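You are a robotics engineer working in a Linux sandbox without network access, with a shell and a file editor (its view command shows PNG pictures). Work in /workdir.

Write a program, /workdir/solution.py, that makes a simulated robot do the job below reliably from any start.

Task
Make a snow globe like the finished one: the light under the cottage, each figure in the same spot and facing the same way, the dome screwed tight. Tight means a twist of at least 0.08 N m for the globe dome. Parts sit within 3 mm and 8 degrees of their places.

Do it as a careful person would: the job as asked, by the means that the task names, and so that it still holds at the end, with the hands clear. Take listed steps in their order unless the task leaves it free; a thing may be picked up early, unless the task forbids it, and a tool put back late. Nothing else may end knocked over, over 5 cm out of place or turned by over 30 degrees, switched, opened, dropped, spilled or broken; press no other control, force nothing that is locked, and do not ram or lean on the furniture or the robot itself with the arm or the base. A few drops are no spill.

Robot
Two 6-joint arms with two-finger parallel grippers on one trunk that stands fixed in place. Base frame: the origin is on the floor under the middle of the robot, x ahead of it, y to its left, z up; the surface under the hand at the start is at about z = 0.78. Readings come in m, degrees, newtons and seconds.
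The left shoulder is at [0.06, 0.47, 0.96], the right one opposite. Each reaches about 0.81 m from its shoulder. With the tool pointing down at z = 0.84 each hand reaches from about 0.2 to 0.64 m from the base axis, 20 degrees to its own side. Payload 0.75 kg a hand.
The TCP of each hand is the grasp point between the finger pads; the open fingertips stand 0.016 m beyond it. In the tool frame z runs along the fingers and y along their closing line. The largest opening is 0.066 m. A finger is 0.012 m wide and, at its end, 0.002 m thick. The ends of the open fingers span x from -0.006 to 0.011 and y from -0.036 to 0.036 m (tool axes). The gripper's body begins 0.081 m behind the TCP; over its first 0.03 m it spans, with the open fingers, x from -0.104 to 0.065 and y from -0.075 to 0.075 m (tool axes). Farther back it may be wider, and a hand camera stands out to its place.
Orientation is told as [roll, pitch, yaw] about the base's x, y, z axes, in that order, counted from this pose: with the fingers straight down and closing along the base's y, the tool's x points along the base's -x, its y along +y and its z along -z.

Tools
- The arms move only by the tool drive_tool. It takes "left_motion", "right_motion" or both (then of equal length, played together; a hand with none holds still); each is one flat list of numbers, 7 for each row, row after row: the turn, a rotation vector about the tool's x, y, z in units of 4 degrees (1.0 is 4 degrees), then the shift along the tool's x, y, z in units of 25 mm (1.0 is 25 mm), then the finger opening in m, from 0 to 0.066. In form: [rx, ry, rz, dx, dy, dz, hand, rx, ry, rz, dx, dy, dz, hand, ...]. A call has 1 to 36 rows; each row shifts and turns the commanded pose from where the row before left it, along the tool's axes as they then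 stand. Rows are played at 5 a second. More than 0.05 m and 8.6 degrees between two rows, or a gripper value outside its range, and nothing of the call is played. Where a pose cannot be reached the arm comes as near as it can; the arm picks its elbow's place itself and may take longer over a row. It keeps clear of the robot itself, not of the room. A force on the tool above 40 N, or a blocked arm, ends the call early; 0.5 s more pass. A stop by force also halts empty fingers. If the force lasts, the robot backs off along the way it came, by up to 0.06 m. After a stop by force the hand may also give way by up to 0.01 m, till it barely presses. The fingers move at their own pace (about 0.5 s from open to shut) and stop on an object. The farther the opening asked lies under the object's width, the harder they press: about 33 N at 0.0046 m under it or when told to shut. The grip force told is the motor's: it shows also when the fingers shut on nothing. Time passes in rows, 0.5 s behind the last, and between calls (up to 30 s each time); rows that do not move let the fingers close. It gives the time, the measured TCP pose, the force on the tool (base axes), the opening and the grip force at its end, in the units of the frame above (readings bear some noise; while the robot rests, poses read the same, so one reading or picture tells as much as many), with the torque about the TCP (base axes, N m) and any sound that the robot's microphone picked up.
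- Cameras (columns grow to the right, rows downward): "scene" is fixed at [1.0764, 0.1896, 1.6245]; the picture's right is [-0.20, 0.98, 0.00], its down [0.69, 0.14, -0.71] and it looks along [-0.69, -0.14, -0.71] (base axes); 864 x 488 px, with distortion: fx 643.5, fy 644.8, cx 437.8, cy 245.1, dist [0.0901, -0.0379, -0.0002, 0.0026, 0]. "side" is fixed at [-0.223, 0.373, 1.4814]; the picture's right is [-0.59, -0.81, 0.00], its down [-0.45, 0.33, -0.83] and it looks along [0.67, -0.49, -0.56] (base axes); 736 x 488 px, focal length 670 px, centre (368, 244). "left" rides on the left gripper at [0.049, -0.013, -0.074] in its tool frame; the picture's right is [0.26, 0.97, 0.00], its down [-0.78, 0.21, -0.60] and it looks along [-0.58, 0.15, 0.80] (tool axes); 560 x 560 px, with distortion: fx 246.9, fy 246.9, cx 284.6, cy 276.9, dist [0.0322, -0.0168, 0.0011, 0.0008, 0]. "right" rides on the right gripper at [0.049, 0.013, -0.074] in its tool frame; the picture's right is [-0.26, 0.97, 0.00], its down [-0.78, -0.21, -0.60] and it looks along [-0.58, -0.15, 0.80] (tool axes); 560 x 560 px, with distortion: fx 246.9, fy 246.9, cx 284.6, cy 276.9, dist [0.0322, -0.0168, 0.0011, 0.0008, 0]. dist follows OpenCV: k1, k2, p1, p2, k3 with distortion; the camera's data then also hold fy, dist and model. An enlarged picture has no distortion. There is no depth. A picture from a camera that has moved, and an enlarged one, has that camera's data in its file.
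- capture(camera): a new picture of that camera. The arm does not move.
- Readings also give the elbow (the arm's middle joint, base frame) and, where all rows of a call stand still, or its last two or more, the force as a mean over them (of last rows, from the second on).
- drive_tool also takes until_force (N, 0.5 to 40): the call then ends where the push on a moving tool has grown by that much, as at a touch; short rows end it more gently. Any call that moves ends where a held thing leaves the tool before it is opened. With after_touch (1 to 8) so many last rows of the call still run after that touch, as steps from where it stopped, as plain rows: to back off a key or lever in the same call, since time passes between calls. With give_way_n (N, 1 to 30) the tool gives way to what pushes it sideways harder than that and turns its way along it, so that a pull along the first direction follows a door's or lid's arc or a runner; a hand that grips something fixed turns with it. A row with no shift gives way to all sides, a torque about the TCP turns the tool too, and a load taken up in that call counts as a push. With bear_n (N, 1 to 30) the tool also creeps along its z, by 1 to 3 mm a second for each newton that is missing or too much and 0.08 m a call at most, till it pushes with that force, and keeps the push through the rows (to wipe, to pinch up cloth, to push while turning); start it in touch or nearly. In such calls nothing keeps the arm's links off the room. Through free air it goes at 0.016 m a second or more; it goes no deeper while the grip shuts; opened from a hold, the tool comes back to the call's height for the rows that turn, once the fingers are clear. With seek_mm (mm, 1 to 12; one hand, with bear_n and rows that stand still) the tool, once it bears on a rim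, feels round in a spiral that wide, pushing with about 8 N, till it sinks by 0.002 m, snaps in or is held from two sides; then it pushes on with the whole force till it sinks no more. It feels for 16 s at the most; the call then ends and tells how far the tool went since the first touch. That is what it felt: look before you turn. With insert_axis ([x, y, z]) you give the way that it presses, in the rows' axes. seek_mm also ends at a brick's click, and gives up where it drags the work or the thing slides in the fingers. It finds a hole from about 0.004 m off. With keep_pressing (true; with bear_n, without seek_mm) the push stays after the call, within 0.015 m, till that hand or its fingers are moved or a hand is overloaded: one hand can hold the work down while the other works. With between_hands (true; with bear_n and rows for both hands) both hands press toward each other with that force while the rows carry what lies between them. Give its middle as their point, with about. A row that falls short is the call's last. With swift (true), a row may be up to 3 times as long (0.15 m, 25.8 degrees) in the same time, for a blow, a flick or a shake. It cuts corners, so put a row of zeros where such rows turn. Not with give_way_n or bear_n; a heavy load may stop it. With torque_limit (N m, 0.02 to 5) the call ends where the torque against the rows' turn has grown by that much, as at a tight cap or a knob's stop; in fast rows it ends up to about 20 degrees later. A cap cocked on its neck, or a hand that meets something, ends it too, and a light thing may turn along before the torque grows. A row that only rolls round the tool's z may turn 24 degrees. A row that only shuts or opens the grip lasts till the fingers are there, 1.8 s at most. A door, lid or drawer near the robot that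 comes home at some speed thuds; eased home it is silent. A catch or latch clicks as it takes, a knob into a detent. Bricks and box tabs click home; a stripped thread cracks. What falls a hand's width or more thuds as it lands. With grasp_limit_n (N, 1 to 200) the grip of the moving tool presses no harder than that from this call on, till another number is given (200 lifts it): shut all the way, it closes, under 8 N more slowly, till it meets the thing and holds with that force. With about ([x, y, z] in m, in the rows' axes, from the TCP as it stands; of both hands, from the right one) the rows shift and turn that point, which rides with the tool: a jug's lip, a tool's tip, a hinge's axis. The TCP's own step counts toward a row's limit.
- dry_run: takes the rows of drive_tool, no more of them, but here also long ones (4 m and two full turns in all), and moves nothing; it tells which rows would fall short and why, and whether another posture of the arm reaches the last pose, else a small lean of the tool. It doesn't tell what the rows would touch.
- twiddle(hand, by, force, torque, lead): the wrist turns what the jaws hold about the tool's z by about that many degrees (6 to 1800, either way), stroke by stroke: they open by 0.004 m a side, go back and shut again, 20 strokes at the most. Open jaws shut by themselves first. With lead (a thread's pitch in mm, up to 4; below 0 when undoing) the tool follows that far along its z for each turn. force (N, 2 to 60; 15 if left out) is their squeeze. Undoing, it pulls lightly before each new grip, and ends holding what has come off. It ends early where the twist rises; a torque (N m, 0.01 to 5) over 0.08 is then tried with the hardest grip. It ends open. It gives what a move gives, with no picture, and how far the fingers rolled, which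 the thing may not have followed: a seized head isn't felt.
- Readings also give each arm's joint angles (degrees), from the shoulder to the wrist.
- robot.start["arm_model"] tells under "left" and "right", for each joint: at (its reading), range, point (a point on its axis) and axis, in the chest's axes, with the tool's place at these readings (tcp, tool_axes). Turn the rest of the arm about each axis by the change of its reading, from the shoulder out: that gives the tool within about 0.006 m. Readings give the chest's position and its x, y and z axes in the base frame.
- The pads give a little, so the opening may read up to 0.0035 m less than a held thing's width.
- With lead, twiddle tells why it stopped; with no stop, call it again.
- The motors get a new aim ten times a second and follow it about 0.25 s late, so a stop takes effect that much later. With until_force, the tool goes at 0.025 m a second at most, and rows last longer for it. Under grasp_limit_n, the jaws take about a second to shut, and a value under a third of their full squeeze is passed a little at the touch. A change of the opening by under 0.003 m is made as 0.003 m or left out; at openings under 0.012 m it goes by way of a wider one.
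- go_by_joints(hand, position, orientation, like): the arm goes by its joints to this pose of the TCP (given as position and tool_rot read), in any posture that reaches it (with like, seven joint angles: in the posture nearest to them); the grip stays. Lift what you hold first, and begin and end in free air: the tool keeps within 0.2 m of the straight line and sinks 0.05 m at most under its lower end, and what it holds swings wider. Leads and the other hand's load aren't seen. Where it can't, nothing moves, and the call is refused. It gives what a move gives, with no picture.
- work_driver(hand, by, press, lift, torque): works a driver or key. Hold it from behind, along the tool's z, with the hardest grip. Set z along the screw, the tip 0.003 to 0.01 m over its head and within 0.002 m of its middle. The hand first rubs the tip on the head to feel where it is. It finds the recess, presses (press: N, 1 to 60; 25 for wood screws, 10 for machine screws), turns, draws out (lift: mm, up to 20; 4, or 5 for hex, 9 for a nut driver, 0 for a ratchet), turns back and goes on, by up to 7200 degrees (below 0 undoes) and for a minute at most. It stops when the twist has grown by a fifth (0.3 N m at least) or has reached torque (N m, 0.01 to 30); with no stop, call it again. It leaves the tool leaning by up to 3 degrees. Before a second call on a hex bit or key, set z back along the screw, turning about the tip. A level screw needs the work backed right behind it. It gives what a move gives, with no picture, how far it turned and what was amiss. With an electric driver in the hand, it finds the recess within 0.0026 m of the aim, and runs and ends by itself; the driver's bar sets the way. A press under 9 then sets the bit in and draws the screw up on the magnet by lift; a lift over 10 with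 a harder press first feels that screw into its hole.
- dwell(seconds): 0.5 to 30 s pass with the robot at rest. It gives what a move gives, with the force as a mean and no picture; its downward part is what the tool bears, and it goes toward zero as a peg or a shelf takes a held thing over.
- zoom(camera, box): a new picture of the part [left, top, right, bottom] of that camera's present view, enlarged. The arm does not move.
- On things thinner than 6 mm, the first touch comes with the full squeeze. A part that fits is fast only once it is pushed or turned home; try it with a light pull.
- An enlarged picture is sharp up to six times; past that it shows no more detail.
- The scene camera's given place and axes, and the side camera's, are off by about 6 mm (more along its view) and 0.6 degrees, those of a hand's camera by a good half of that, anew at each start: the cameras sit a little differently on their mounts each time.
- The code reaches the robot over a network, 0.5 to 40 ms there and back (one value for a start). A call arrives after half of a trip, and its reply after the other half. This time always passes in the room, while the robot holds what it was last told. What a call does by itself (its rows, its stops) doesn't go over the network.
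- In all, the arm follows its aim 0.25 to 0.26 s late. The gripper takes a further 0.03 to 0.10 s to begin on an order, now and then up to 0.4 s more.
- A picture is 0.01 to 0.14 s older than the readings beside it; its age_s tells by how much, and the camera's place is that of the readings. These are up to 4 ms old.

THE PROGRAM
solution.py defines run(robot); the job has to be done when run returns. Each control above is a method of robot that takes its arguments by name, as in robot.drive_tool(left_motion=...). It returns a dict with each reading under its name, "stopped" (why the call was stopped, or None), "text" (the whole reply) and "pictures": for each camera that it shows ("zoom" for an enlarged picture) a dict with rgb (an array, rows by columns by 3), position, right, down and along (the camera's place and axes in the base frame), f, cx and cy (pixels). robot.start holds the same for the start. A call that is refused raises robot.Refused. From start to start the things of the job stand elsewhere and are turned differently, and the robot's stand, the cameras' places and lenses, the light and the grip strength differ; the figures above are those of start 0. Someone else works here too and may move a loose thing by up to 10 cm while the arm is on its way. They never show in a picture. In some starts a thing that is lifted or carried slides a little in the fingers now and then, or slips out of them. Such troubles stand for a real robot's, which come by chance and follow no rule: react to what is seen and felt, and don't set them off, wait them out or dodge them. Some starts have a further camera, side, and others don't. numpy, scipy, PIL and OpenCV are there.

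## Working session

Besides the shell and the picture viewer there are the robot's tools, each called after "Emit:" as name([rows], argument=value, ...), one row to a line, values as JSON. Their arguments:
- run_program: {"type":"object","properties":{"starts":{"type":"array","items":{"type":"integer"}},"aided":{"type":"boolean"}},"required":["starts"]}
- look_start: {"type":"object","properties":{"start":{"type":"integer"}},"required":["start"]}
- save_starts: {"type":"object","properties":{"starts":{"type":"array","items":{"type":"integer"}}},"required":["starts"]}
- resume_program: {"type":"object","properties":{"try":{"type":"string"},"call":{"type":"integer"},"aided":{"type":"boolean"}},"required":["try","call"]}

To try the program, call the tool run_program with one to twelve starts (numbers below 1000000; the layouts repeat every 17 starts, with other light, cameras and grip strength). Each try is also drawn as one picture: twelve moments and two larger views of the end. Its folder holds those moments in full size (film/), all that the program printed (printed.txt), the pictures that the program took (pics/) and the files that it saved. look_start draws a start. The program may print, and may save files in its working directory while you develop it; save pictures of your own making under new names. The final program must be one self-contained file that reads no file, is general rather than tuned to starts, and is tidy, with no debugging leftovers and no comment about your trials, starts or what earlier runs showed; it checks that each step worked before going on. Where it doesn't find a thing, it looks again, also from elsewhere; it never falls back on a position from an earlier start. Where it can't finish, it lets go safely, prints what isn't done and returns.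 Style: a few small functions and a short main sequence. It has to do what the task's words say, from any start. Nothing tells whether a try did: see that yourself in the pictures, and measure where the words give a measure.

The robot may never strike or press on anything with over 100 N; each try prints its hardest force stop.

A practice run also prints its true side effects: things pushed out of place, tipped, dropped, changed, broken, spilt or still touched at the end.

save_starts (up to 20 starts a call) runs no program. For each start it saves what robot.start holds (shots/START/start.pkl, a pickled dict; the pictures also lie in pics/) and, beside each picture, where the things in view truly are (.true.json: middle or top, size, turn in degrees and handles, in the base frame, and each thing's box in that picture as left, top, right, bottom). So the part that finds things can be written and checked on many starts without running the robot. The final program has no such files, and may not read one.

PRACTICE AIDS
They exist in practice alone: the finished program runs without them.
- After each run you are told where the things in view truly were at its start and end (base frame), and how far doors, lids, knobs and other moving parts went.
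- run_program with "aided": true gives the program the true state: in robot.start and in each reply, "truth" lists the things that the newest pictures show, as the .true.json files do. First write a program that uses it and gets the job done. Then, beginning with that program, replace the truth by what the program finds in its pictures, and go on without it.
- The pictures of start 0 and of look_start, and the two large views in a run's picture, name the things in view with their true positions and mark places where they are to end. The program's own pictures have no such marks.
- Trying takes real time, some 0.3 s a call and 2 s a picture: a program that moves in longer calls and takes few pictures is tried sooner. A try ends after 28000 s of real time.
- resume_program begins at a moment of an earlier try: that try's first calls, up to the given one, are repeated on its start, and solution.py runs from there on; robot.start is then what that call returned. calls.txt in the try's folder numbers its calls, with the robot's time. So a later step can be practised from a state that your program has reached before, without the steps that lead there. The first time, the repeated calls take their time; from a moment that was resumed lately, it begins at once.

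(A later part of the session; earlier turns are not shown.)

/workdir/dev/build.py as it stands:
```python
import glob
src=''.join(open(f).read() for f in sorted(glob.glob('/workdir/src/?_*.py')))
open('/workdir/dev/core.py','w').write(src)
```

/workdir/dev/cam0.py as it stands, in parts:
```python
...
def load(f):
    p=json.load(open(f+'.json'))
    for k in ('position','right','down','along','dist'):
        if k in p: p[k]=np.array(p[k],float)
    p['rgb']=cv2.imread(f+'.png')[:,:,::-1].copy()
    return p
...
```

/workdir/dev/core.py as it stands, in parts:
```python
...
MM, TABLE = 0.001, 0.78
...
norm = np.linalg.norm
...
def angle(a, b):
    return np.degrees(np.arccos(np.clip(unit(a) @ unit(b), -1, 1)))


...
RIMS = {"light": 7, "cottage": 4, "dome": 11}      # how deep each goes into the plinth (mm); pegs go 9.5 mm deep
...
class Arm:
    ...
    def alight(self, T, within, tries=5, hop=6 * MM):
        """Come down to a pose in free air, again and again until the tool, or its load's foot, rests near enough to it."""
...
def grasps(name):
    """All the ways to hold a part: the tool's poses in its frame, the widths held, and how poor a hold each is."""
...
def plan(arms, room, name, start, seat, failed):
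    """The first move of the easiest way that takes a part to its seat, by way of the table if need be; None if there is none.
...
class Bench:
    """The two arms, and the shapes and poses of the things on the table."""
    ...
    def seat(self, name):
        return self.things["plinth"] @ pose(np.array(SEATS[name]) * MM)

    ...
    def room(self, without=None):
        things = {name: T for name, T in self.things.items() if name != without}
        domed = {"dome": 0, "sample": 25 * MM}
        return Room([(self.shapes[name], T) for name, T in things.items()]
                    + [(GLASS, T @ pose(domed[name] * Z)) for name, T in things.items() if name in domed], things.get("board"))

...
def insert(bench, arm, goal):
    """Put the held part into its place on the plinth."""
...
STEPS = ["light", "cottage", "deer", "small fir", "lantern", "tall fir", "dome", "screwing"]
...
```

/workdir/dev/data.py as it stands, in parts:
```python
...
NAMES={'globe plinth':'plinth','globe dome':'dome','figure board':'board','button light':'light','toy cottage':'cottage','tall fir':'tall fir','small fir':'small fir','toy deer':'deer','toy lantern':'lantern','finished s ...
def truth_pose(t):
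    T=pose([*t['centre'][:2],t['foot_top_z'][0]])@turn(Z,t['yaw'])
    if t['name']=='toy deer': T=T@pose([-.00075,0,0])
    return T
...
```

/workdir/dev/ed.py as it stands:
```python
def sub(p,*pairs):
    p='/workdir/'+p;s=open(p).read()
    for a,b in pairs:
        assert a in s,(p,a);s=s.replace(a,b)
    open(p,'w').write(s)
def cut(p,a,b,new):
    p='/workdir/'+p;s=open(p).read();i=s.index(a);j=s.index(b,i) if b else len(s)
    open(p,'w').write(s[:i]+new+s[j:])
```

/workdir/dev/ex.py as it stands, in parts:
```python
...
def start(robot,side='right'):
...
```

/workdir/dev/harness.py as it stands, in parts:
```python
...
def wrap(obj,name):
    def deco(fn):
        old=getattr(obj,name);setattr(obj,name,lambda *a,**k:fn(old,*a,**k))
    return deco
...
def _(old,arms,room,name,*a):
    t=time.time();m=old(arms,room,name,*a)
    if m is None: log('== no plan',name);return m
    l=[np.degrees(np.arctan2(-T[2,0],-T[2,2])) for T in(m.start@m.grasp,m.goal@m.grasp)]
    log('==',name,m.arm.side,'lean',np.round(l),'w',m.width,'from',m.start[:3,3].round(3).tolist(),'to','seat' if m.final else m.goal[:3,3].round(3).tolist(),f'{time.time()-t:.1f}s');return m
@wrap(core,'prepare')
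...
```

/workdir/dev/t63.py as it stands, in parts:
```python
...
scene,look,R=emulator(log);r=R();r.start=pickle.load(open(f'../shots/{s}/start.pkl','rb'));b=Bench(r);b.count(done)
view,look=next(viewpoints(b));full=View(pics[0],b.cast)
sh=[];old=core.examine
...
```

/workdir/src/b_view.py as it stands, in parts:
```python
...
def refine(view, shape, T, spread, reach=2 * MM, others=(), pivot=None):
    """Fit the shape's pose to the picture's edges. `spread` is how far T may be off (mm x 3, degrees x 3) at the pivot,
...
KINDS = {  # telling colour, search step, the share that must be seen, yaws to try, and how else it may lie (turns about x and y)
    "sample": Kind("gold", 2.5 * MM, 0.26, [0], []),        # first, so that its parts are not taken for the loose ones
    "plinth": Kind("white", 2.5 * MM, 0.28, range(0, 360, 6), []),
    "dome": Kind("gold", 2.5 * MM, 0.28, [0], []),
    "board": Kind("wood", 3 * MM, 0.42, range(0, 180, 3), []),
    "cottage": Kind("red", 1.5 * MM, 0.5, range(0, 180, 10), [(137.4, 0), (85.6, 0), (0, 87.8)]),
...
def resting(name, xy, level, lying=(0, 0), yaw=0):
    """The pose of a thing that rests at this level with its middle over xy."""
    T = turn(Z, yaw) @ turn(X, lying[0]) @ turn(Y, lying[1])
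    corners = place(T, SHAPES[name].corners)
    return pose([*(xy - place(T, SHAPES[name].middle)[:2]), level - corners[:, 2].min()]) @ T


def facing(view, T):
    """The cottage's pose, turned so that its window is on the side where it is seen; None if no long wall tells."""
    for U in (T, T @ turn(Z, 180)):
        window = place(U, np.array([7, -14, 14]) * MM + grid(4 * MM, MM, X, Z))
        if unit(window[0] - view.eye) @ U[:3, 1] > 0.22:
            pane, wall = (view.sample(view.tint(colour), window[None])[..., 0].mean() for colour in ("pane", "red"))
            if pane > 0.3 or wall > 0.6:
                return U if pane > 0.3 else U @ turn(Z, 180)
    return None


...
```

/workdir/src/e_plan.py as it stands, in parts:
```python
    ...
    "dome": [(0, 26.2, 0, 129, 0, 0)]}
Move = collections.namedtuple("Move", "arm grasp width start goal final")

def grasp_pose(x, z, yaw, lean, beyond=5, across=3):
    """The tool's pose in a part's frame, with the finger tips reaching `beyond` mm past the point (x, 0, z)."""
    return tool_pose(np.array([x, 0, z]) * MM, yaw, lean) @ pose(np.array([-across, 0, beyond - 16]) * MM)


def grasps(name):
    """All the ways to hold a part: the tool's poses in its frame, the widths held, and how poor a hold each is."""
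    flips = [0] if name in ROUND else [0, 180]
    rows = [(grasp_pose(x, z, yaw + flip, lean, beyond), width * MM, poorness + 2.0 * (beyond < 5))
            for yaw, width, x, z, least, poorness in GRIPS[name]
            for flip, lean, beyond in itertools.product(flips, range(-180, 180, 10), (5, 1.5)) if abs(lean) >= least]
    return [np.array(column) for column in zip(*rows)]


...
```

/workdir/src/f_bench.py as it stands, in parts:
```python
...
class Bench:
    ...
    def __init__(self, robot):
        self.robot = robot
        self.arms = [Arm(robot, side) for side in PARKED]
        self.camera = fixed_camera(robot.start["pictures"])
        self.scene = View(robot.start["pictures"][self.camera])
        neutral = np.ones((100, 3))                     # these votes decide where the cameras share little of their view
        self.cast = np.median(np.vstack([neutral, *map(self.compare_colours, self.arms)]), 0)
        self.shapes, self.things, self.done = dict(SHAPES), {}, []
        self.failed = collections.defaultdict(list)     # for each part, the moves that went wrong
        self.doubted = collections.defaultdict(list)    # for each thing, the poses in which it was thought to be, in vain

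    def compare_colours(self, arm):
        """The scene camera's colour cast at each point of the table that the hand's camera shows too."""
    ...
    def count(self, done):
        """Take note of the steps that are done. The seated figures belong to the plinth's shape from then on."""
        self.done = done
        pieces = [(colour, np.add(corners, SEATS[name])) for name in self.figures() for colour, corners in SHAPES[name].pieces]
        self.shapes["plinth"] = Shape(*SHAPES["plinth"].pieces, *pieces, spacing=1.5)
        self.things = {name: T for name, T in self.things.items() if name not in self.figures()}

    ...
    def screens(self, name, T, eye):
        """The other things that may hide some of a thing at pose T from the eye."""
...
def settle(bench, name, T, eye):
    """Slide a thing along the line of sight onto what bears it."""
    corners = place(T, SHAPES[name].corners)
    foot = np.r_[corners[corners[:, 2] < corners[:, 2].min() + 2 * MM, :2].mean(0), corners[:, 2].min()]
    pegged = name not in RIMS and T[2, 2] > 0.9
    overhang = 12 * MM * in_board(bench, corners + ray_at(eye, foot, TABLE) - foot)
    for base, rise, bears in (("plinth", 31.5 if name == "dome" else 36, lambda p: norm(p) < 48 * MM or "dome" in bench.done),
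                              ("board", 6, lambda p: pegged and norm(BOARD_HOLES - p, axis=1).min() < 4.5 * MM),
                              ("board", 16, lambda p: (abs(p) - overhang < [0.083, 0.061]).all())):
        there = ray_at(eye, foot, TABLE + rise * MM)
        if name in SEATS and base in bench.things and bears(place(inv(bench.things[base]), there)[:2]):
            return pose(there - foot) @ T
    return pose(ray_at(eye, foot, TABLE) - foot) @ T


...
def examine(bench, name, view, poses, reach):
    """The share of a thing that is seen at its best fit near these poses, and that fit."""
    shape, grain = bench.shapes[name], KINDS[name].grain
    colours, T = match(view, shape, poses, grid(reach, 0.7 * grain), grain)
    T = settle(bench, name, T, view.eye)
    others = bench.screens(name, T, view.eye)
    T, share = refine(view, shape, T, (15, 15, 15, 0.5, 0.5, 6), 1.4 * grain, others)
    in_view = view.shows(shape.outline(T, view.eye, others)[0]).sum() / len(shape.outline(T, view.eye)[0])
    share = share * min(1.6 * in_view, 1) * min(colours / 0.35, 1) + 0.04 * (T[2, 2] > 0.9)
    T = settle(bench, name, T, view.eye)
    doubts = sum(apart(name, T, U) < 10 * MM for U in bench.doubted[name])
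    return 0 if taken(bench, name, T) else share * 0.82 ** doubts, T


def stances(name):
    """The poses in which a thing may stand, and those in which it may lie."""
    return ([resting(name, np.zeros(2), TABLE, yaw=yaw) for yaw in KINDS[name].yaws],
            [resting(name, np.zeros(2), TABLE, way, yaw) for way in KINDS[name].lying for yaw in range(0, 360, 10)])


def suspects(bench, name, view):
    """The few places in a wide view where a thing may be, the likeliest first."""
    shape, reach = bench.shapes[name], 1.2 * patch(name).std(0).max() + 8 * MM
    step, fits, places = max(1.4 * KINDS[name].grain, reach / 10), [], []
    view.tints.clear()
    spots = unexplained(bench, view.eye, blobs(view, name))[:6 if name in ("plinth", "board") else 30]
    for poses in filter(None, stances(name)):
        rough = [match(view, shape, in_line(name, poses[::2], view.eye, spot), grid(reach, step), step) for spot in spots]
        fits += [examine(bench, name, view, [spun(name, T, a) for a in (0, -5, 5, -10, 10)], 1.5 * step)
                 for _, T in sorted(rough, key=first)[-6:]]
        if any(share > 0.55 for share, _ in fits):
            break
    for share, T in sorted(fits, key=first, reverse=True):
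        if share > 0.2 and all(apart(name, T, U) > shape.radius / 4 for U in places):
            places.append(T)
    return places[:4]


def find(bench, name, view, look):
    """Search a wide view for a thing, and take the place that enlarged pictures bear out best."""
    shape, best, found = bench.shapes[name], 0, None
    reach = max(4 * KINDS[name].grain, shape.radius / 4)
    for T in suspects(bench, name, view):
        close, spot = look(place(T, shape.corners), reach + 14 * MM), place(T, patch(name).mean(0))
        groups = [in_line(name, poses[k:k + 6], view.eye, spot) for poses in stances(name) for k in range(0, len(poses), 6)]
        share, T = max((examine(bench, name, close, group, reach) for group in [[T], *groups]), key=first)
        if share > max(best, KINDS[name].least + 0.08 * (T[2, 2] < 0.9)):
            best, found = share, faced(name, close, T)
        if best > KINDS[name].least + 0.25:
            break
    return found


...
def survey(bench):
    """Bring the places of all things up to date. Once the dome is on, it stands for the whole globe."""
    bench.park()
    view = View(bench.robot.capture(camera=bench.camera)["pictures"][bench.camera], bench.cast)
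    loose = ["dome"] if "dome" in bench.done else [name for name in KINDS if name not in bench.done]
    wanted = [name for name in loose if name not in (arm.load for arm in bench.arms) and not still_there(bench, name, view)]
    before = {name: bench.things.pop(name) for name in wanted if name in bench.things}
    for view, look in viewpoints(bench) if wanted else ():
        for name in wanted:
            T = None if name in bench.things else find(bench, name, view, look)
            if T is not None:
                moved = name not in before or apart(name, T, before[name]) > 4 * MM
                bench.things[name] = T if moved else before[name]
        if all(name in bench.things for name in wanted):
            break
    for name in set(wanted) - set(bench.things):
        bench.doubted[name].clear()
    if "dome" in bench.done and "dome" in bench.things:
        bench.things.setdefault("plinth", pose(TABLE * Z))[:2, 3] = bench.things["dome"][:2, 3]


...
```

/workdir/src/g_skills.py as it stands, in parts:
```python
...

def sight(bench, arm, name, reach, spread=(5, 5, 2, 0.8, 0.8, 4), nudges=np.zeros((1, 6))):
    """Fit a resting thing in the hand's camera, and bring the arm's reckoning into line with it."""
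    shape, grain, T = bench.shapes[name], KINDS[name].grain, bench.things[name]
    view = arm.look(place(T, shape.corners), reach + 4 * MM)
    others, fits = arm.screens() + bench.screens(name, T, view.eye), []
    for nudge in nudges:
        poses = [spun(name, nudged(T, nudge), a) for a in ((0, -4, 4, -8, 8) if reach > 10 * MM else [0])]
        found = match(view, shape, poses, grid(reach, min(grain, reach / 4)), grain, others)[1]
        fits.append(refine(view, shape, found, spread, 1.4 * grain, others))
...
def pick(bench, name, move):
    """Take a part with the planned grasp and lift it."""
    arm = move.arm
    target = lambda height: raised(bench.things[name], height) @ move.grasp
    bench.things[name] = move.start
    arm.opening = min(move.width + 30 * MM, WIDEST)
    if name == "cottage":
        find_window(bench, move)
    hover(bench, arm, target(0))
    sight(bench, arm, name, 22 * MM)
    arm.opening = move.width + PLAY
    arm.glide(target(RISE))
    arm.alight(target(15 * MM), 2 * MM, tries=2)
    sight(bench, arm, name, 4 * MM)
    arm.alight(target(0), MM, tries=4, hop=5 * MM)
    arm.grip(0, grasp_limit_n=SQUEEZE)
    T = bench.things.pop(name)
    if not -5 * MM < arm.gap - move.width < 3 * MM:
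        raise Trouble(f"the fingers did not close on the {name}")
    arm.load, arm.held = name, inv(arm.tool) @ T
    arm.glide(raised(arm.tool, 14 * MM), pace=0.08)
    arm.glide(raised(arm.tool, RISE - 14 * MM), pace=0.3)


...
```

View /workdir/runs/100_start335/peek.png

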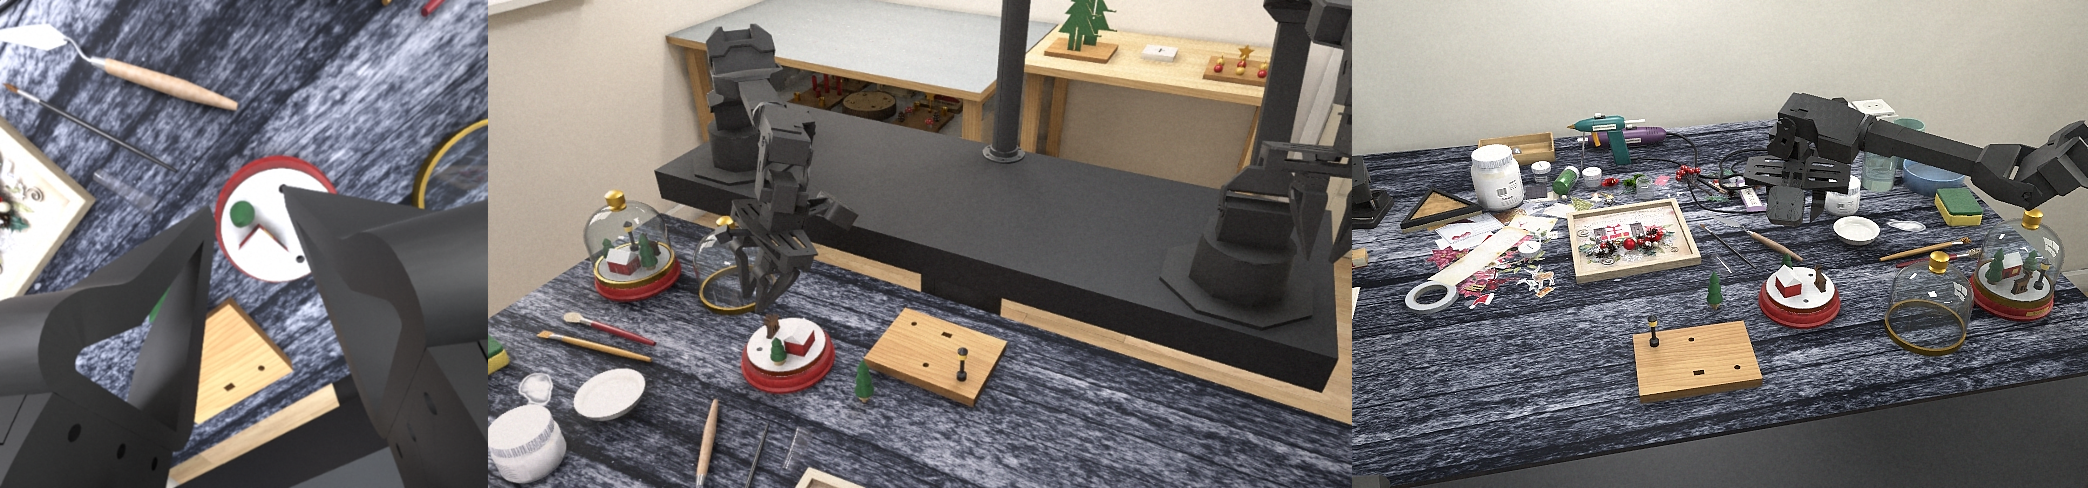

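```bash
cd /workdir/dev; grep -l "plan(" t*.py | tr '\n' ' '; cat data.py | head -60; cat emu.py; cat t64.py
```

```text
t13.py t46.py t47.py t63.py import pickle,glob
from core import *
NAMES={'globe plinth':'plinth','globe dome':'dome','figure board':'board','button light':'light','toy cottage':'cottage','tall fir':'tall fir','small fir':'small fir','toy deer':'deer','toy lantern':'lantern','finished snow globe':'sample'}
def truth_pose(t):
    T=pose([*t['centre'][:2],t['foot_top_z'][0]])@turn(Z,t['yaw'])
    if t['name']=='toy deer': T=T@pose([-.00075,0,0])
    return T
def runs(pat='../runs/0[01][92]_start1??'):
    for d in sorted(glob.glob(pat)):
        try: TR,log=pickle.load(open(d+'/out.pkl','rb'))
        except FileNotFoundError: continue
        for l in log: l['pic']['rgb']=cv2.imdecode(l['pic']['rgb'],1);l['zoom']='dist' not in l['pic']
        yield int(d.split('start')[1]),TR,log
from dv import *
from data import *
def emulator(log):
    """look(points,margin) for the scene camera, pasted together from the saved pictures"""
    full=log[0]['pic'];scene=View(full);srcs=[full]+sorted([l['pic'] for l in log[1:] if l['cam']=='scene'],key=lambda p:p['f'])
    class R:
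        n=0
        def zoom(self,camera,box):
            R.n+=1
            l,t,r,b=box;W,H=scene.size;s=W/(r-l);f=full['f']*s;cx,cy=(full['cx']-l)*s,(full['cy']-t)*s
            u,v=np.meshgrid(np.arange(W)+.5,np.arange(H)+.5);P=place(scene.frame,np.dstack([(u-cx)/f,(v-cy)/f,0*u+1]))
            out=None
            for p in srcs:
                if p is not full and s<1.6: break
                w=View({**p,'rgb':p['rgb'][:1,:1]});uv=w.pixels(P).astype(np.float32)-.5
                im=cv2.remap(p['rgb'],uv[...,0],uv[...,1],cv2.INTER_CUBIC)
                ok=(uv>1).all(2)&(uv<np.array(p['rgb'].shape[1::-1])-2).all(2)
                if out is None: out=im
                else: out[ok]=im[ok]
            return {'pictures':{'zoom':dict(rgb=out,f=f,cx=cx,cy=cy,**{k:full[k] for k in('position','right','down','along')})}}
    return scene,(lambda points,margin:View(enlarged(R(),'scene',scene,points,margin))),R
if __name__=='__main__':
    for s,TR,log in runs():
        o=[]
        for l in log:
            if l['tag']=='figure board' and l['zoom']:
                v=View(l['pic']);T=truth_pose(TR['figure board'])
                P=place(T,grid(.04,.002).reshape(41,41,3)+[0,0,.016]);c=v.sample(v.rgb,P).reshape(-1,3);c=np.median(c[c.max(1)>0],0);L=np.log(c+8)
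                o.append(f"{l['cam']} {L[0]-L[1]:.2f} {L[2]-L[1]:.2f} {c.max():.0f}")
        print(s,np.round(log[0]['pic']['position'],2),*o)
"""start-up code on saved starts: colour casts, start joints, and the rows that park the arms"""
import sys,glob,pickle,json,core
from core import *
np.set_printoptions(precision=2,suppress=True,linewidth=200)
out=[]
for f in sorted(glob.glob('../shots/*/start.pkl'),key=lambda f:int(f.split('/')[2])):
    s=int(f.split('/')[2])
    class R:
        start=pickle.load(open(f,'rb'));worst=np.zeros(2)
        def drive_tool(self,**k):
            rows=np.reshape(list(k.values())[0],(-1,7));assert 1<=len(rows)<=36 and np.isfinite(rows).all()
            R.worst=np.maximum(R.worst,[4*norm(rows[:,:3],axis=1).max(),25*norm(rows[:,3:6],axis=1).max()]);return {**R.start,'stopped':None,'text':''}
    b=Bench(R());n=[len(b.compare_colours(a)) for a in b.arms]
    err=max(norm(a.tool[:3,3]-R.start[a.side+'_position']) for a in b.arms)/MM
    slack=min(np.minimum(a.read-LIMITS[0],LIMITS[1]-a.read).min() for a in b.arms);b.park()
    tr=json.load(open(f'../shots/{s}/pics/000_scene.true.json'))
    out.append([s,*n,sum(n),*np.log(b.cast)[::2],*np.log(b.arms[0].cast)[::2],*np.log(b.arms[1].cast)[::2],err,slack,*R.worst,min(a.tool[2,3] for a in b.arms),min(a.gap for a in b.arms),b.scene.shows(AREA).mean(),b.scene.pixel_size(np.array([.4,-.1,.78]))/MM,*b.scene.eye])
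out=np.array(out);print(len(out),'starts')
for k,name in enumerate('nL nR n sceneR sceneB leftR leftB rightR rightB fkerr slack rowdeg rowmm z gap cover mmpx ex ey ez'.split(),1):
    c=out[:,k];print(f'{name:7s}',np.percentile(c,[0,5,50,95,100]),'min at',int(out[c.argmin(),0]),'max at',int(out[c.argmax(),0]))
np.save('t64.npy',out)
```

Emit:
save_starts(starts=[335,336])

```text
shots/335: start.pkl, pics/000_scene.true.json, pics/000_right.true.json, pics/000_left.true.json, pics/000_side.true.json
shots/336: start.pkl, pics/000_scene.true.json, pics/000_right.true.json, pics/000_left.true.json, pics/000_side.true.json
```

```bash
cd /workdir/dev; cat > /tmp/e.py <<'E'
from ed import *
sub('src/e_plan.py',
('''Move = collections.namedtuple("Move"''','''BITES = [(5, 3, 0), (4, 6, 0.3), (1.5, 3, 3)]      # mm from the fingers' ends and from their front edges, and how risky that is
Move = collections.namedtuple("Move"'''),
('''grasp_pose(x, z, yaw + flip, lean, beyond), width * MM, poorness + 2.0 * (beyond < 5))''','''grasp_pose(x, z, yaw + flip, lean, beyond, across), width * MM, poorness + risk)'''),
('''            for flip, lean, beyond in itertools.product(flips, range(-180, 180, 10), (5, 1.5)) if abs(lean) >= least]''',
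'''            for flip, lean, (beyond, across, risk) in itertools.product(flips, range(-180, 180, 10), BITES) if abs(lean) >= least]'''))
sub('src/b_view.py',
('''def facing(view, T):''','''def askew(name, T):
    """Whether a thing neither stands nor lies flat, but leans on something or is jammed in a hole."""
    return all(abs(angle(T[:3, 2], Z) - norm(way)) > 6 for way in [(0, 0), *KINDS[name].lying])


def facing(view, T):'''))
sub('src/f_bench.py',
('''        self.doubted = collections.defaultdict(list)    # for each thing, the poses in which it was thought to be, in vain
''','''        self.doubted = collections.defaultdict(list)    # for each thing, the poses in which it was thought to be, in vain
        self.missed = set()                             # the things that no camera could find at some time
'''),
('''    others = bench.screens(name, T, view.eye)
    T, share = refine(view, shape, T, (15, 15, 15, 0.5, 0.5, 6), 1.4 * grain, others)''',
'''    others, tilt = bench.screens(name, T, view.eye), 5 if askew(name, T) else 0.5
    T, share = refine(view, shape, T, (15, 15, 15, tilt, tilt, 6), 1.4 * grain, others)'''),
('''filter(None, stances(name))''','''filter(None, stances(bench, name))'''),
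('''for poses in stances(name) for k''','''for poses in stances(bench, name) for k'''),
('''        bench.doubted[name].clear()
''','''        bench.doubted[name].clear()
        bench.missed.add(name)
'''))
cut('src/f_bench.py','def stances(name):','def suspects(','''def stances(bench, name):
    """The poses in which a thing may stand, those in which it may lie and, once it has been missed, those in between."""
    poses = lambda ways, yaws: [resting(name, np.zeros(2), TABLE, way, yaw) for way in ways for yaw in yaws]
    lying, all_round = KINDS[name].lying, range(0, 360, 10)
    leaning = [np.multiply(way, share) for way in lying for share in (0.13, 0.26, 0.5, 0.7, 0.85) if name in bench.missed]
    return poses([(0, 0)], KINDS[name].yaws), poses(lying, all_round), poses(leaning, all_round)


''')
sub('src/g_skills.py',
('''    bench.things[name] = move.start
''','''    bench.things[name], spread = move.start, (5, 5, 5, 4, 4, 4) if askew(name, move.start) else LEVEL
'''),
('''    sight(bench, arm, name, 22 * MM)
    arm.opening''','''    sight(bench, arm, name, 22 * MM, spread)
    arm.opening'''),
('''    sight(bench, arm, name, 4 * MM)
    arm.alight(target(0), MM''','''    sight(bench, arm, name, 4 * MM, spread)
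    arm.alight(target(0), MM'''),
('''def sight(bench, arm, name, reach, spread=(5, 5, 2, 0.8, 0.8, 4), nudges''','''LEVEL = (5, 5, 2, 0.8, 0.8, 4)      # how far the pose of a thing that rests on a level surface may be off (mm, degrees)


def sight(bench, arm, name, reach, spread=LEVEL, nudges'''))
E
PYTHONPATH=.:$PYTHONPATH python3 /tmp/e.py && python3 build.py; sed -i 's/^view,look=next(viewpoints(b))/b.missed=set(sys.argv[6:]);view,look=next(viewpoints(b))/' t63.py; time python3 t63.py 096_start336 336 360 372 4; time python3 t63.py 096_start336 336 360 372 4 lantern "tall fir"
```

```text
sample [ 0.3451 -0.5383  0.7809] low 0.78 axis [0.01 0.01 1.  ] yaw 0 share 0.49 still 0.60
plinth [ 0.4118 -0.1716  0.781 ] low 0.78 axis [0.01 0.01 1.  ] yaw -96 share 0.64 still 0.73
dome [ 0.3308 -0.3557  0.7811] low 0.78 axis [0.01 0.01 1.  ] yaw 11 share 0.72 still 0.75
board [0.3244 0.0582 0.7814] low 0.78 axis [0.01 0.01 1.  ] yaw 88 share 0.92 still 0.99
tall fir [ 0.2743 -0.1328  0.78  ] low 0.78 axis [0.01 0.01 1.  ] yaw 1 share 0.90 still 0.52
lantern MISS
sample [ 0.3451 -0.5383  0.7809] low 0.78 axis [0.01 0.01 1.  ] yaw 0 share 0.49 still 0.60
plinth [ 0.4118 -0.1716  0.781 ] low 0.78 axis [0.01 0.01 1.  ] yaw -96 share 0.64 still 0.73
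dome [ 0.3308 -0.3557  0.7811] low 0.78 axis [0.01 0.01 1.  ] yaw 11 share 0.72 still 0.75
board [0.3244 0.0582 0.7814] low 0.78 axis [0.01 0.01 1.  ] yaw 88 share 0.92 still 0.99
tall fir [ 0.274  -0.133   0.7801] low 0.78 axis [0.02 0.02 1.  ] yaw 51 share 0.91 still 0.53
lantern [0.3568 0.1086 0.7873] low 0.786 axis [0.29 0.28 0.91] yaw 38 share 0.59 still 0.37
(0, 0) ('left', np.float64(0.014), array([0.324, 0.031, 0.798]), np.False_) [10, 2]
(1, 0) ('left', np.float64(0.014), array([0.324, 0.031, 0.798]), np.False_) [10, 2]
(-1, 0) ('left', np.float64(0.014), array([0.324, 0.031, 0.798]), np.False_) [10, 2]
(0, 1) ('left', np.float64(0.014), array([0.324, 0.031, 0.798]), np.False_) [10, 2]
(0, -1) ('left', np.float64(0.014), array([0.324, 0.031, 0.798]), np.False_) [10, 2]Traceback (most recent call last):
  File "/workdir/dev/t63.py", line 23, in <module>
    T=pose([d[0]*MM,d[1]*MM,0])@b.things[name]
                                ~~~~~~~~^^^^^^
KeyError: 'lantern'

real	0m26.413s
user	0m40.794s
sys	0m0.675s

real	0m54.933s
user	1m10.072s
sys	0m0.621s
```

```bash
cd /workdir/dev; cat > /tmp/e.py <<'E'
from ed import *
sub('src/f_bench.py',('''pegged = name not in RIMS and T[2, 2] > 0.9''','''pegged = name not in RIMS and T[2, 2] > 0.85'''))
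sub('dev/harness.py',("""'w',m.width,""","""'w',m.width,'bite',BITES[int(np.flatnonzero((grasps(name)[0]==m.grasp).all((1,2)))[0])%len(BITES)][:2],"""))
E
PYTHONPATH=.:$PYTHONPATH python3 /tmp/e.py && python3 build.py; cat >> harness.py <<'E'

def fresh(done,last=None):
    """resume without a checkpoint: new pictures, and these steps taken as done"""
    def go(robot):
        pics={}
        for c in('scene','left','right'): r=robot.capture(camera=c);pics[c]=r['pictures'][c]
        robot.start['pictures']=pics
        robot.start.setdefault('arm_model',pickle.load(open('/workdir/shots/0/start.pkl','rb'))['arm_model'])
        @wrap(core.Bench,'__init__')
        def _(old,self,robot): old(self,robot);self.count(core.STEPS[:done])
        if last: core.STEPS[:]=core.STEPS[:last]
        run(robot)
    return go
E
cat > ../solution.py <<'E'
import sys
sys.path.insert(0,'/workdir/dev')
import harness
run=harness.fresh(4,5)
E
```

```text
(no output)
```

Emit:
resume_program(try="096_start336", call=316, aided=true)

```text
start 336: the program ran to its end; ended at 856 s after 149 calls; force stops 0; side effects: none; picture: runs/102_start336/film.png
truly, at the start (base frame, m): globe plinth middle [0.426, -0.14, 0.798], turned -96.0 degrees; button light middle [0.461, 0.07, 0.792], turned 81.0 degrees; toy cottage middle [0.326, 0.154, 0.816], turned -50.0 degrees; tall fir middle [0.297, -0.098, 0.818], turned 131.0 degrees; small fir middle [0.499, 0.086, 0.807], turned -79.0 degrees; toy deer middle [0.3, 0.071, 0.81], turned -91.0 degrees; toy lantern middle [0.372, 0.125, 0.819], turned -91.0 degrees; globe dome middle [0.352, -0.317, 0.85], turned 123.0 degrees; figure board middle [0.335, 0.071, 0.788], turned -91.0 degrees; clear wrapper middle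 [0.587, -0.028, 0.785], its own corners [[0.553, -0.024, 0.78], [0.561, -0.048, 0.78], [0.62, -0.025, 0.78], [0.615, -0.011, 0.781]], 72% lying open; paste spatula middle [0.676, -0.106, 0.787], turned -147.0 degrees; fox card middle [0.579, 0.277, 0.781], turned -48.0 degrees; fine paintbrush middle [0.65, -0.05, 0.783], turned 23.0 degrees; small sorting dish middle [0.625, -0.29, 0.793], turned -90.0 degrees; frosted paper sprig middle [0.604, 0.301, 0.78], turned 45.0 degrees; soft dusting brush middle [0.524, -0.41, 0.785], turned -87.0 degrees
truly, at the end (base frame, m): globe plinth middle [0.43, -0.139, 0.798], turned -97.0 degrees; toy cottage middle [0.452, -0.141, 0.832], turned -97.0 degrees; tall fir middle [0.297, -0.098, 0.818], turned 131.0 degrees; small fir middle [0.434, -0.176, 0.833], turned -25.0 degrees; toy deer middle [0.404, -0.123, 0.83], turned -96.0 degrees; toy lantern middle [0.398, -0.157, 0.839], turned 92.0 degrees; globe dome middle [0.352, -0.317, 0.85], turned 123.0 degrees; finished snow globe middle [0.367, -0.493, 0.863], turned -85.0 degrees; soft dusting brush middle [0.524, -0.41, 0.785], turned -87.0 degrees; foam tape roll middle [0.599, 0.46, 0.785], turned -90.0 degrees; flat paintbrush middle [0.559, -0.4, 0.785], turned -82.0 degrees; greeting card middle [0.58, 0.63, 0.78], turned -84.0 degrees; paper hat cutout middle [0.576, 0.378, 0.781], turned 101.0 degrees; plywood sledge shape middle [0.611, 0.392, 0.783], turned 70.0 degrees; paper poinsettia middle [0.614, 0.395, 0.78], turned 63.0 degrees; paper poinsettia middle [0.631, 0.411, 0.781], turned -15.0 degrees
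Trying again: the lantern or the plinth is nowhere to be seen
The snow globe is finished.
```

```bash
cd /workdir; cp dev/core.py solution.py; grep -v " CP " runs/101_start336/log.txt | sed 's/  */ /g' | cut -c1-200 | head -70
```

```text
grep: runs/101_start336/log.txt: No such file or directory
```

```bash
cd /workdir; grep -v " CP " runs/102_start336/log.txt | sed 's/  */ /g' | cut -c1-190 | head -70; ls runs/102_start336/*.jpg | xargs -n1 basename | tr '\n' ' '
```

```text
 665 SURVEY v10 sam 50 0.345,-0.538,1 y1 | pli 62 0.412,-0.171,1 y-96 | dom 66 0.331,-0.356,1 | boa 90 0.324,0.058,1 y88 | tal 91 0.274,-0.133,0 | lan MISS26 | lan MISS24 | lan MISS21 | lan 
 665 PRINT Trying again: the lantern or the plinth is nowhere to be seen
 665 SURVEY v11 lan 60 0.357,0.109,7 tilt24
 665 v12 CHECK 0.59 lig0 cot77 dee68 sma84 0s
 665 == lantern left lean [-4.0 20.0] w 0.014 bite (1.5, 3) from [0.357, 0.109, 0.787] to [0.324, 0.031, 0.798] 2.2s
 697 fingers [0.4 1.5 0.9] 0.63 [0.5 1.2 1.6] 0.72 [0.6 1.2 1.5] 0.74 rival 0.72
 697 v13 board 0.73 shift [-13.6 -23.7] [ 0.0 0.0 -1.3 0.5 -0.5 -2.6]
 697 v14 board 0.94 shift [-0.1 -0.0] [ 0.0 0.0 -0.0 -0.0 0.0 -0.0]
 697 prepared left cam [-0.5 -1.2 -1.5] off [-0.0 0.1 0.1 -0.7 -0.1 -0.1] sh [-13.7 -23.7 0.0]
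 705 v15 CHECK 0.59 lig0 cot77 dee68 sma84 0s
 705 == lantern left lean [-4.0 20.0] w 0.014 bite (5, 3) from [0.357, 0.109, 0.787] to [0.323, 0.031, 0.796] 2.3s
 713 v16 lantern 0.82 shift [-3.0 -0.0] [ 0.0 0.0 2.4 0.3 0.7 -0.4]
 722 v17 lantern 0.79 shift [-0.7 -1.0] [ 0.0 0.0 0.4 0.4 -0.0 0.7]
 725 gap 12.5 F 29.7 miss [-0.9 -0.2 -0.6] trim [ 2.0 -0.0 5.0]
 752 before letting go TRUE rel [-204.9 -80.1 -10.3] yaw -154 tilt 1 pl [0.43, -0.139] -97.0
 752 after TRUE rel [-204.9 -80.1 -10.3] yaw -154 tilt 1 pl [0.43, -0.139] -97.0
 760 SURVEY v18 lan 62 0.323,0.026,16
 760 v19 CHECK 0.59 lig0 cot77 dee68 sma84 0s
 760 == lantern right lean [20.0 19.0] w 0.014 bite (4, 6) from [0.323, 0.026, 0.796] to seat 0.3s
 774 fingers [-1.0 0.1 -2.9] 0.71 [-1.0 0.0 -2.4] 0.74 [-1.0 0.1 -2.5] 0.75 rival 0.63
 774 v20 plinth 0.61 shift [-10.1 -42.4] [ 0.0 0.0 -0.5 0.7 -0.7 0.7]
 774 v21 plinth 0.63 shift [-0.7 -0.1] [ 0.0 0.0 -0.5 -0.1 0.1 -0.1]
 774 prepared right cam [ 1.0 -0.1 2.5] off [-0.1 0.0 0.0 3.8 -0.0 0.4] sh [-10.8 -42.5 0.0]
 788 v22 CHECK 0.59 lig0 cot77 dee68 sma83 0s
 788 == lantern right lean [20.0 20.0] w 0.014 bite (4, 6) from [0.323, 0.026, 0.796] to seat 0.3s
 796 v23 lantern 0.63 shift [2.5 3.6] [ 0.0 0.0 -1.0 0.2 -0.3 -4.7]
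 806 v24 lantern 0.62 shift [0.5 0.1] [ 0.0 0.0 -0.0 0.0 0.0 0.7]
 812 gap 12.5 F 30.1 miss [-0.2 -0.1 -0.8] trim [1.1 4.0 7.6]
 822 v25 plinth 0.63 shift [-2.4 -4.7] held 0.77 moved 0.6,0.7 rel [ 6.6 -2.2 82.5] tilt [-0.4 1.0] Fz -1.7 miss [-0.2 -0.1 -0.8] then [ 57.2 -218.5 93.4]
 829 v26 plinth 0.61 shift [1.1 0.1] held 0.79 moved 0.6,0.3 rel [-0.9 -0.1 48.2] tilt [-0.7 0.5] Fz 6.0 miss [-0.1 0.9 3.6] then [0.0 0.0 0.0]
 833 v27 plinth 0.58 shift [0.3 0.1] held 0.81 moved 0.3,0.4 rel [-0.1 0.4 15.7] tilt [-0.5 -0.0] Fz 6.5 miss [ 0.3 0.5 -0.0] then [0.0 0.0 0.0]
 838 v28 plinth 0.48 shift [-0.2 -0.0] held 0.87 moved 0.4,0.2 rel [ 0.4 -0.4 0.5] tilt [-0.6 0.4] Fz 3.2 miss [0.0 0.5 0.5] then [ -0.3 -0.6 -12.9]
 841 v29 plinth 0.48 shift [0.1 0.0] held 0.86 moved 0.2,0.2 rel [-0.5 0.3 -0.2] tilt [-0.5 0.2] Fz 10.8 miss [0.0 0.5 0.5] then [ 0.4 0.2 -13.3]
 846 before letting go TRUE rel [-0.2 0.4 -0.3] yaw -171 tilt 0 pl [0.43, -0.139] -97.0
 846 after TRUE rel [-0.2 0.4 -0.3] yaw -171 tilt 0 pl [0.43, -0.139] -97.0
 847 v30 plinth 0.59 shift [0.2 0.1] [0.0 0.0 0.0 0.0 0.1 0.0]
 847 v31 SEAT lantern 0.87 [-0.3 0.1 0.1] tilt 0.3 yaw -0.1
 855 v32 CHECK 0.60 lig0 cot85 dee69 sma83 lan76 1s
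 855 PRINT The snow globe is finished.
 855 FINAL cot ok tal BAD [ 11.5 -145.0 -26.3] yaw -132 tilt 0 sma ok dee ok lan ok dom BAD [186.2 -55.7 -25.5] yaw -140 tilt 0 plinth [0.43, -0.139] -97.0
 855 END
v001_findsample.jpg v002_findplinth.jpg v003_finddome.jpg v004_findboard.jpg v005_findtallfir.jpg v006_findlantern.jpg v007_findlantern.jpg v008_findlantern.jpg v009_findlantern.jpg v010_findlantern.jpg v011_findlantern.jpg v012_astray.jpg v013_board.jpg v014_board.jpg v015_astray.jpg v016_lantern.jpg v017_lantern.jpg v018_findlantern.jpg v018h.jpg v019_astray.jpg v020_plinth.jpg v021_plinth.jpg v022_astray.jpg v023_lantern.jpg v024_lantern.jpg v025_plinth.jpg v025h.jpg v026_plinth.jpg v026h.jpg v027_plinth.jpg v027h.jpg v028_plinth.jpg v028h.jpg v029_plinth.jpg v029h.jpg v030_plinth.jpg v031_seatlantern.jpg v032_astray.jpg 
```

```bash
cd /workdir/dev; nproc; cat > t65.py <<'E'
"""which bites the planner takes, on true poses"""
import sys,glob,json,pickle,collections,core,os
from multiprocessing import Pool
from data import *
NEW=list(BITES)
def one(s):
    cv2.setNumThreads(1)
    class R: start=pickle.load(open(f'../shots/{s}/start.pkl','rb'))
    th={}
    for f in glob.glob(f'../shots/{s}/pics/*.true.json'):
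        j=json.load(open(f));j=j if isinstance(j,list) else j.get('things',j.get('truth'))
        for t in j:
            if t['name'] in NAMES: th[NAMES[t['name']]]=t
    out=[]
    if not {'plinth','board','lantern','deer'}<=set(th): return out
    b=Bench(R());b.things={n:truth_pose(t) for n,t in th.items()}
    for n in STEPS[:6]:
        if n in th and th[n]['tilt']<5:
            row=[]
            for bites in ([(5,3,0),(1.5,3,2)],NEW):
                core.BITES[:]=bites;m=plan(b.arms,b.room(n),n,b.things[n],b.seat(n),[])
                row.append(m and (bites[int(np.flatnonzero((grasps(n)[0]==m.grasp).all((1,2)))[0])%len(bites)][0],'seat' if m.final else 'relay'))
            out.append((n,*row))
        b.count(b.done+[n])
    return out
S=sorted(int(f.split('/')[2]) for f in glob.glob('../shots/*/start.pkl'));S=[s for s in S if 3000<=s<3034]
with Pool(4) as p: R=p.map(one,S)
for k,v in sorted(collections.Counter(x for r in R for x in r).items(),key=str): print(k,v)
E
time OMP_NUM_THREADS=1 OPENBLAS_NUM_THREADS=1 timeout 560 python3 t65.py
```

```text
2
('cottage', (1.5, 'seat'), (4, 'seat')) 18
('cottage', (5, 'relay'), (4, 'relay')) 4
('cottage', (5, 'relay'), (5, 'relay')) 8
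('deer', (5, 'relay'), (5, 'relay')) 6
('deer', (5, 'seat'), (4, 'seat')) 8
('deer', (5, 'seat'), (5, 'seat')) 20
('lantern', (1.5, 'relay'), (5, 'relay')) 2
('lantern', (1.5, 'seat'), (1.5, 'seat')) 2
('lantern', (1.5, 'seat'), (4, 'seat')) 20
('lantern', (1.5, 'seat'), (5, 'relay')) 2
('lantern', (5, 'relay'), (5, 'relay')) 8
('light', (1.5, 'seat'), (4, 'seat')) 16
('light', (5, 'relay'), (4, 'relay')) 2
('light', (5, 'relay'), (4, 'seat')) 2
('light', (5, 'relay'), (5, 'relay')) 4
('light', (5, 'seat'), (4, 'seat')) 2
('light', (5, 'seat'), (5, 'seat')) 8
('small fir', (5, 'relay'), (5, 'relay')) 10
('small fir', (5, 'seat'), (5, 'seat')) 24
('tall fir', (5, 'relay'), (5, 'relay')) 6
('tall fir', (5, 'seat'), (4, 'seat')) 2
('tall fir', (5, 'seat'), (5, 'seat')) 26
real	5m48.147s
user	11m10.206s
sys	0m1.293s
```

```bash
cd /workdir; python3 dev/build.py; cp dev/core.py solution.py; cp dev/core.py dev/sol_103.py; python3 -m pyflakes solution.py 2>&1 | head; diff dev/sol_096.py solution.py | grep -c '^[<>]'
```

```text
python3.13: No module named pyflakes
43
```

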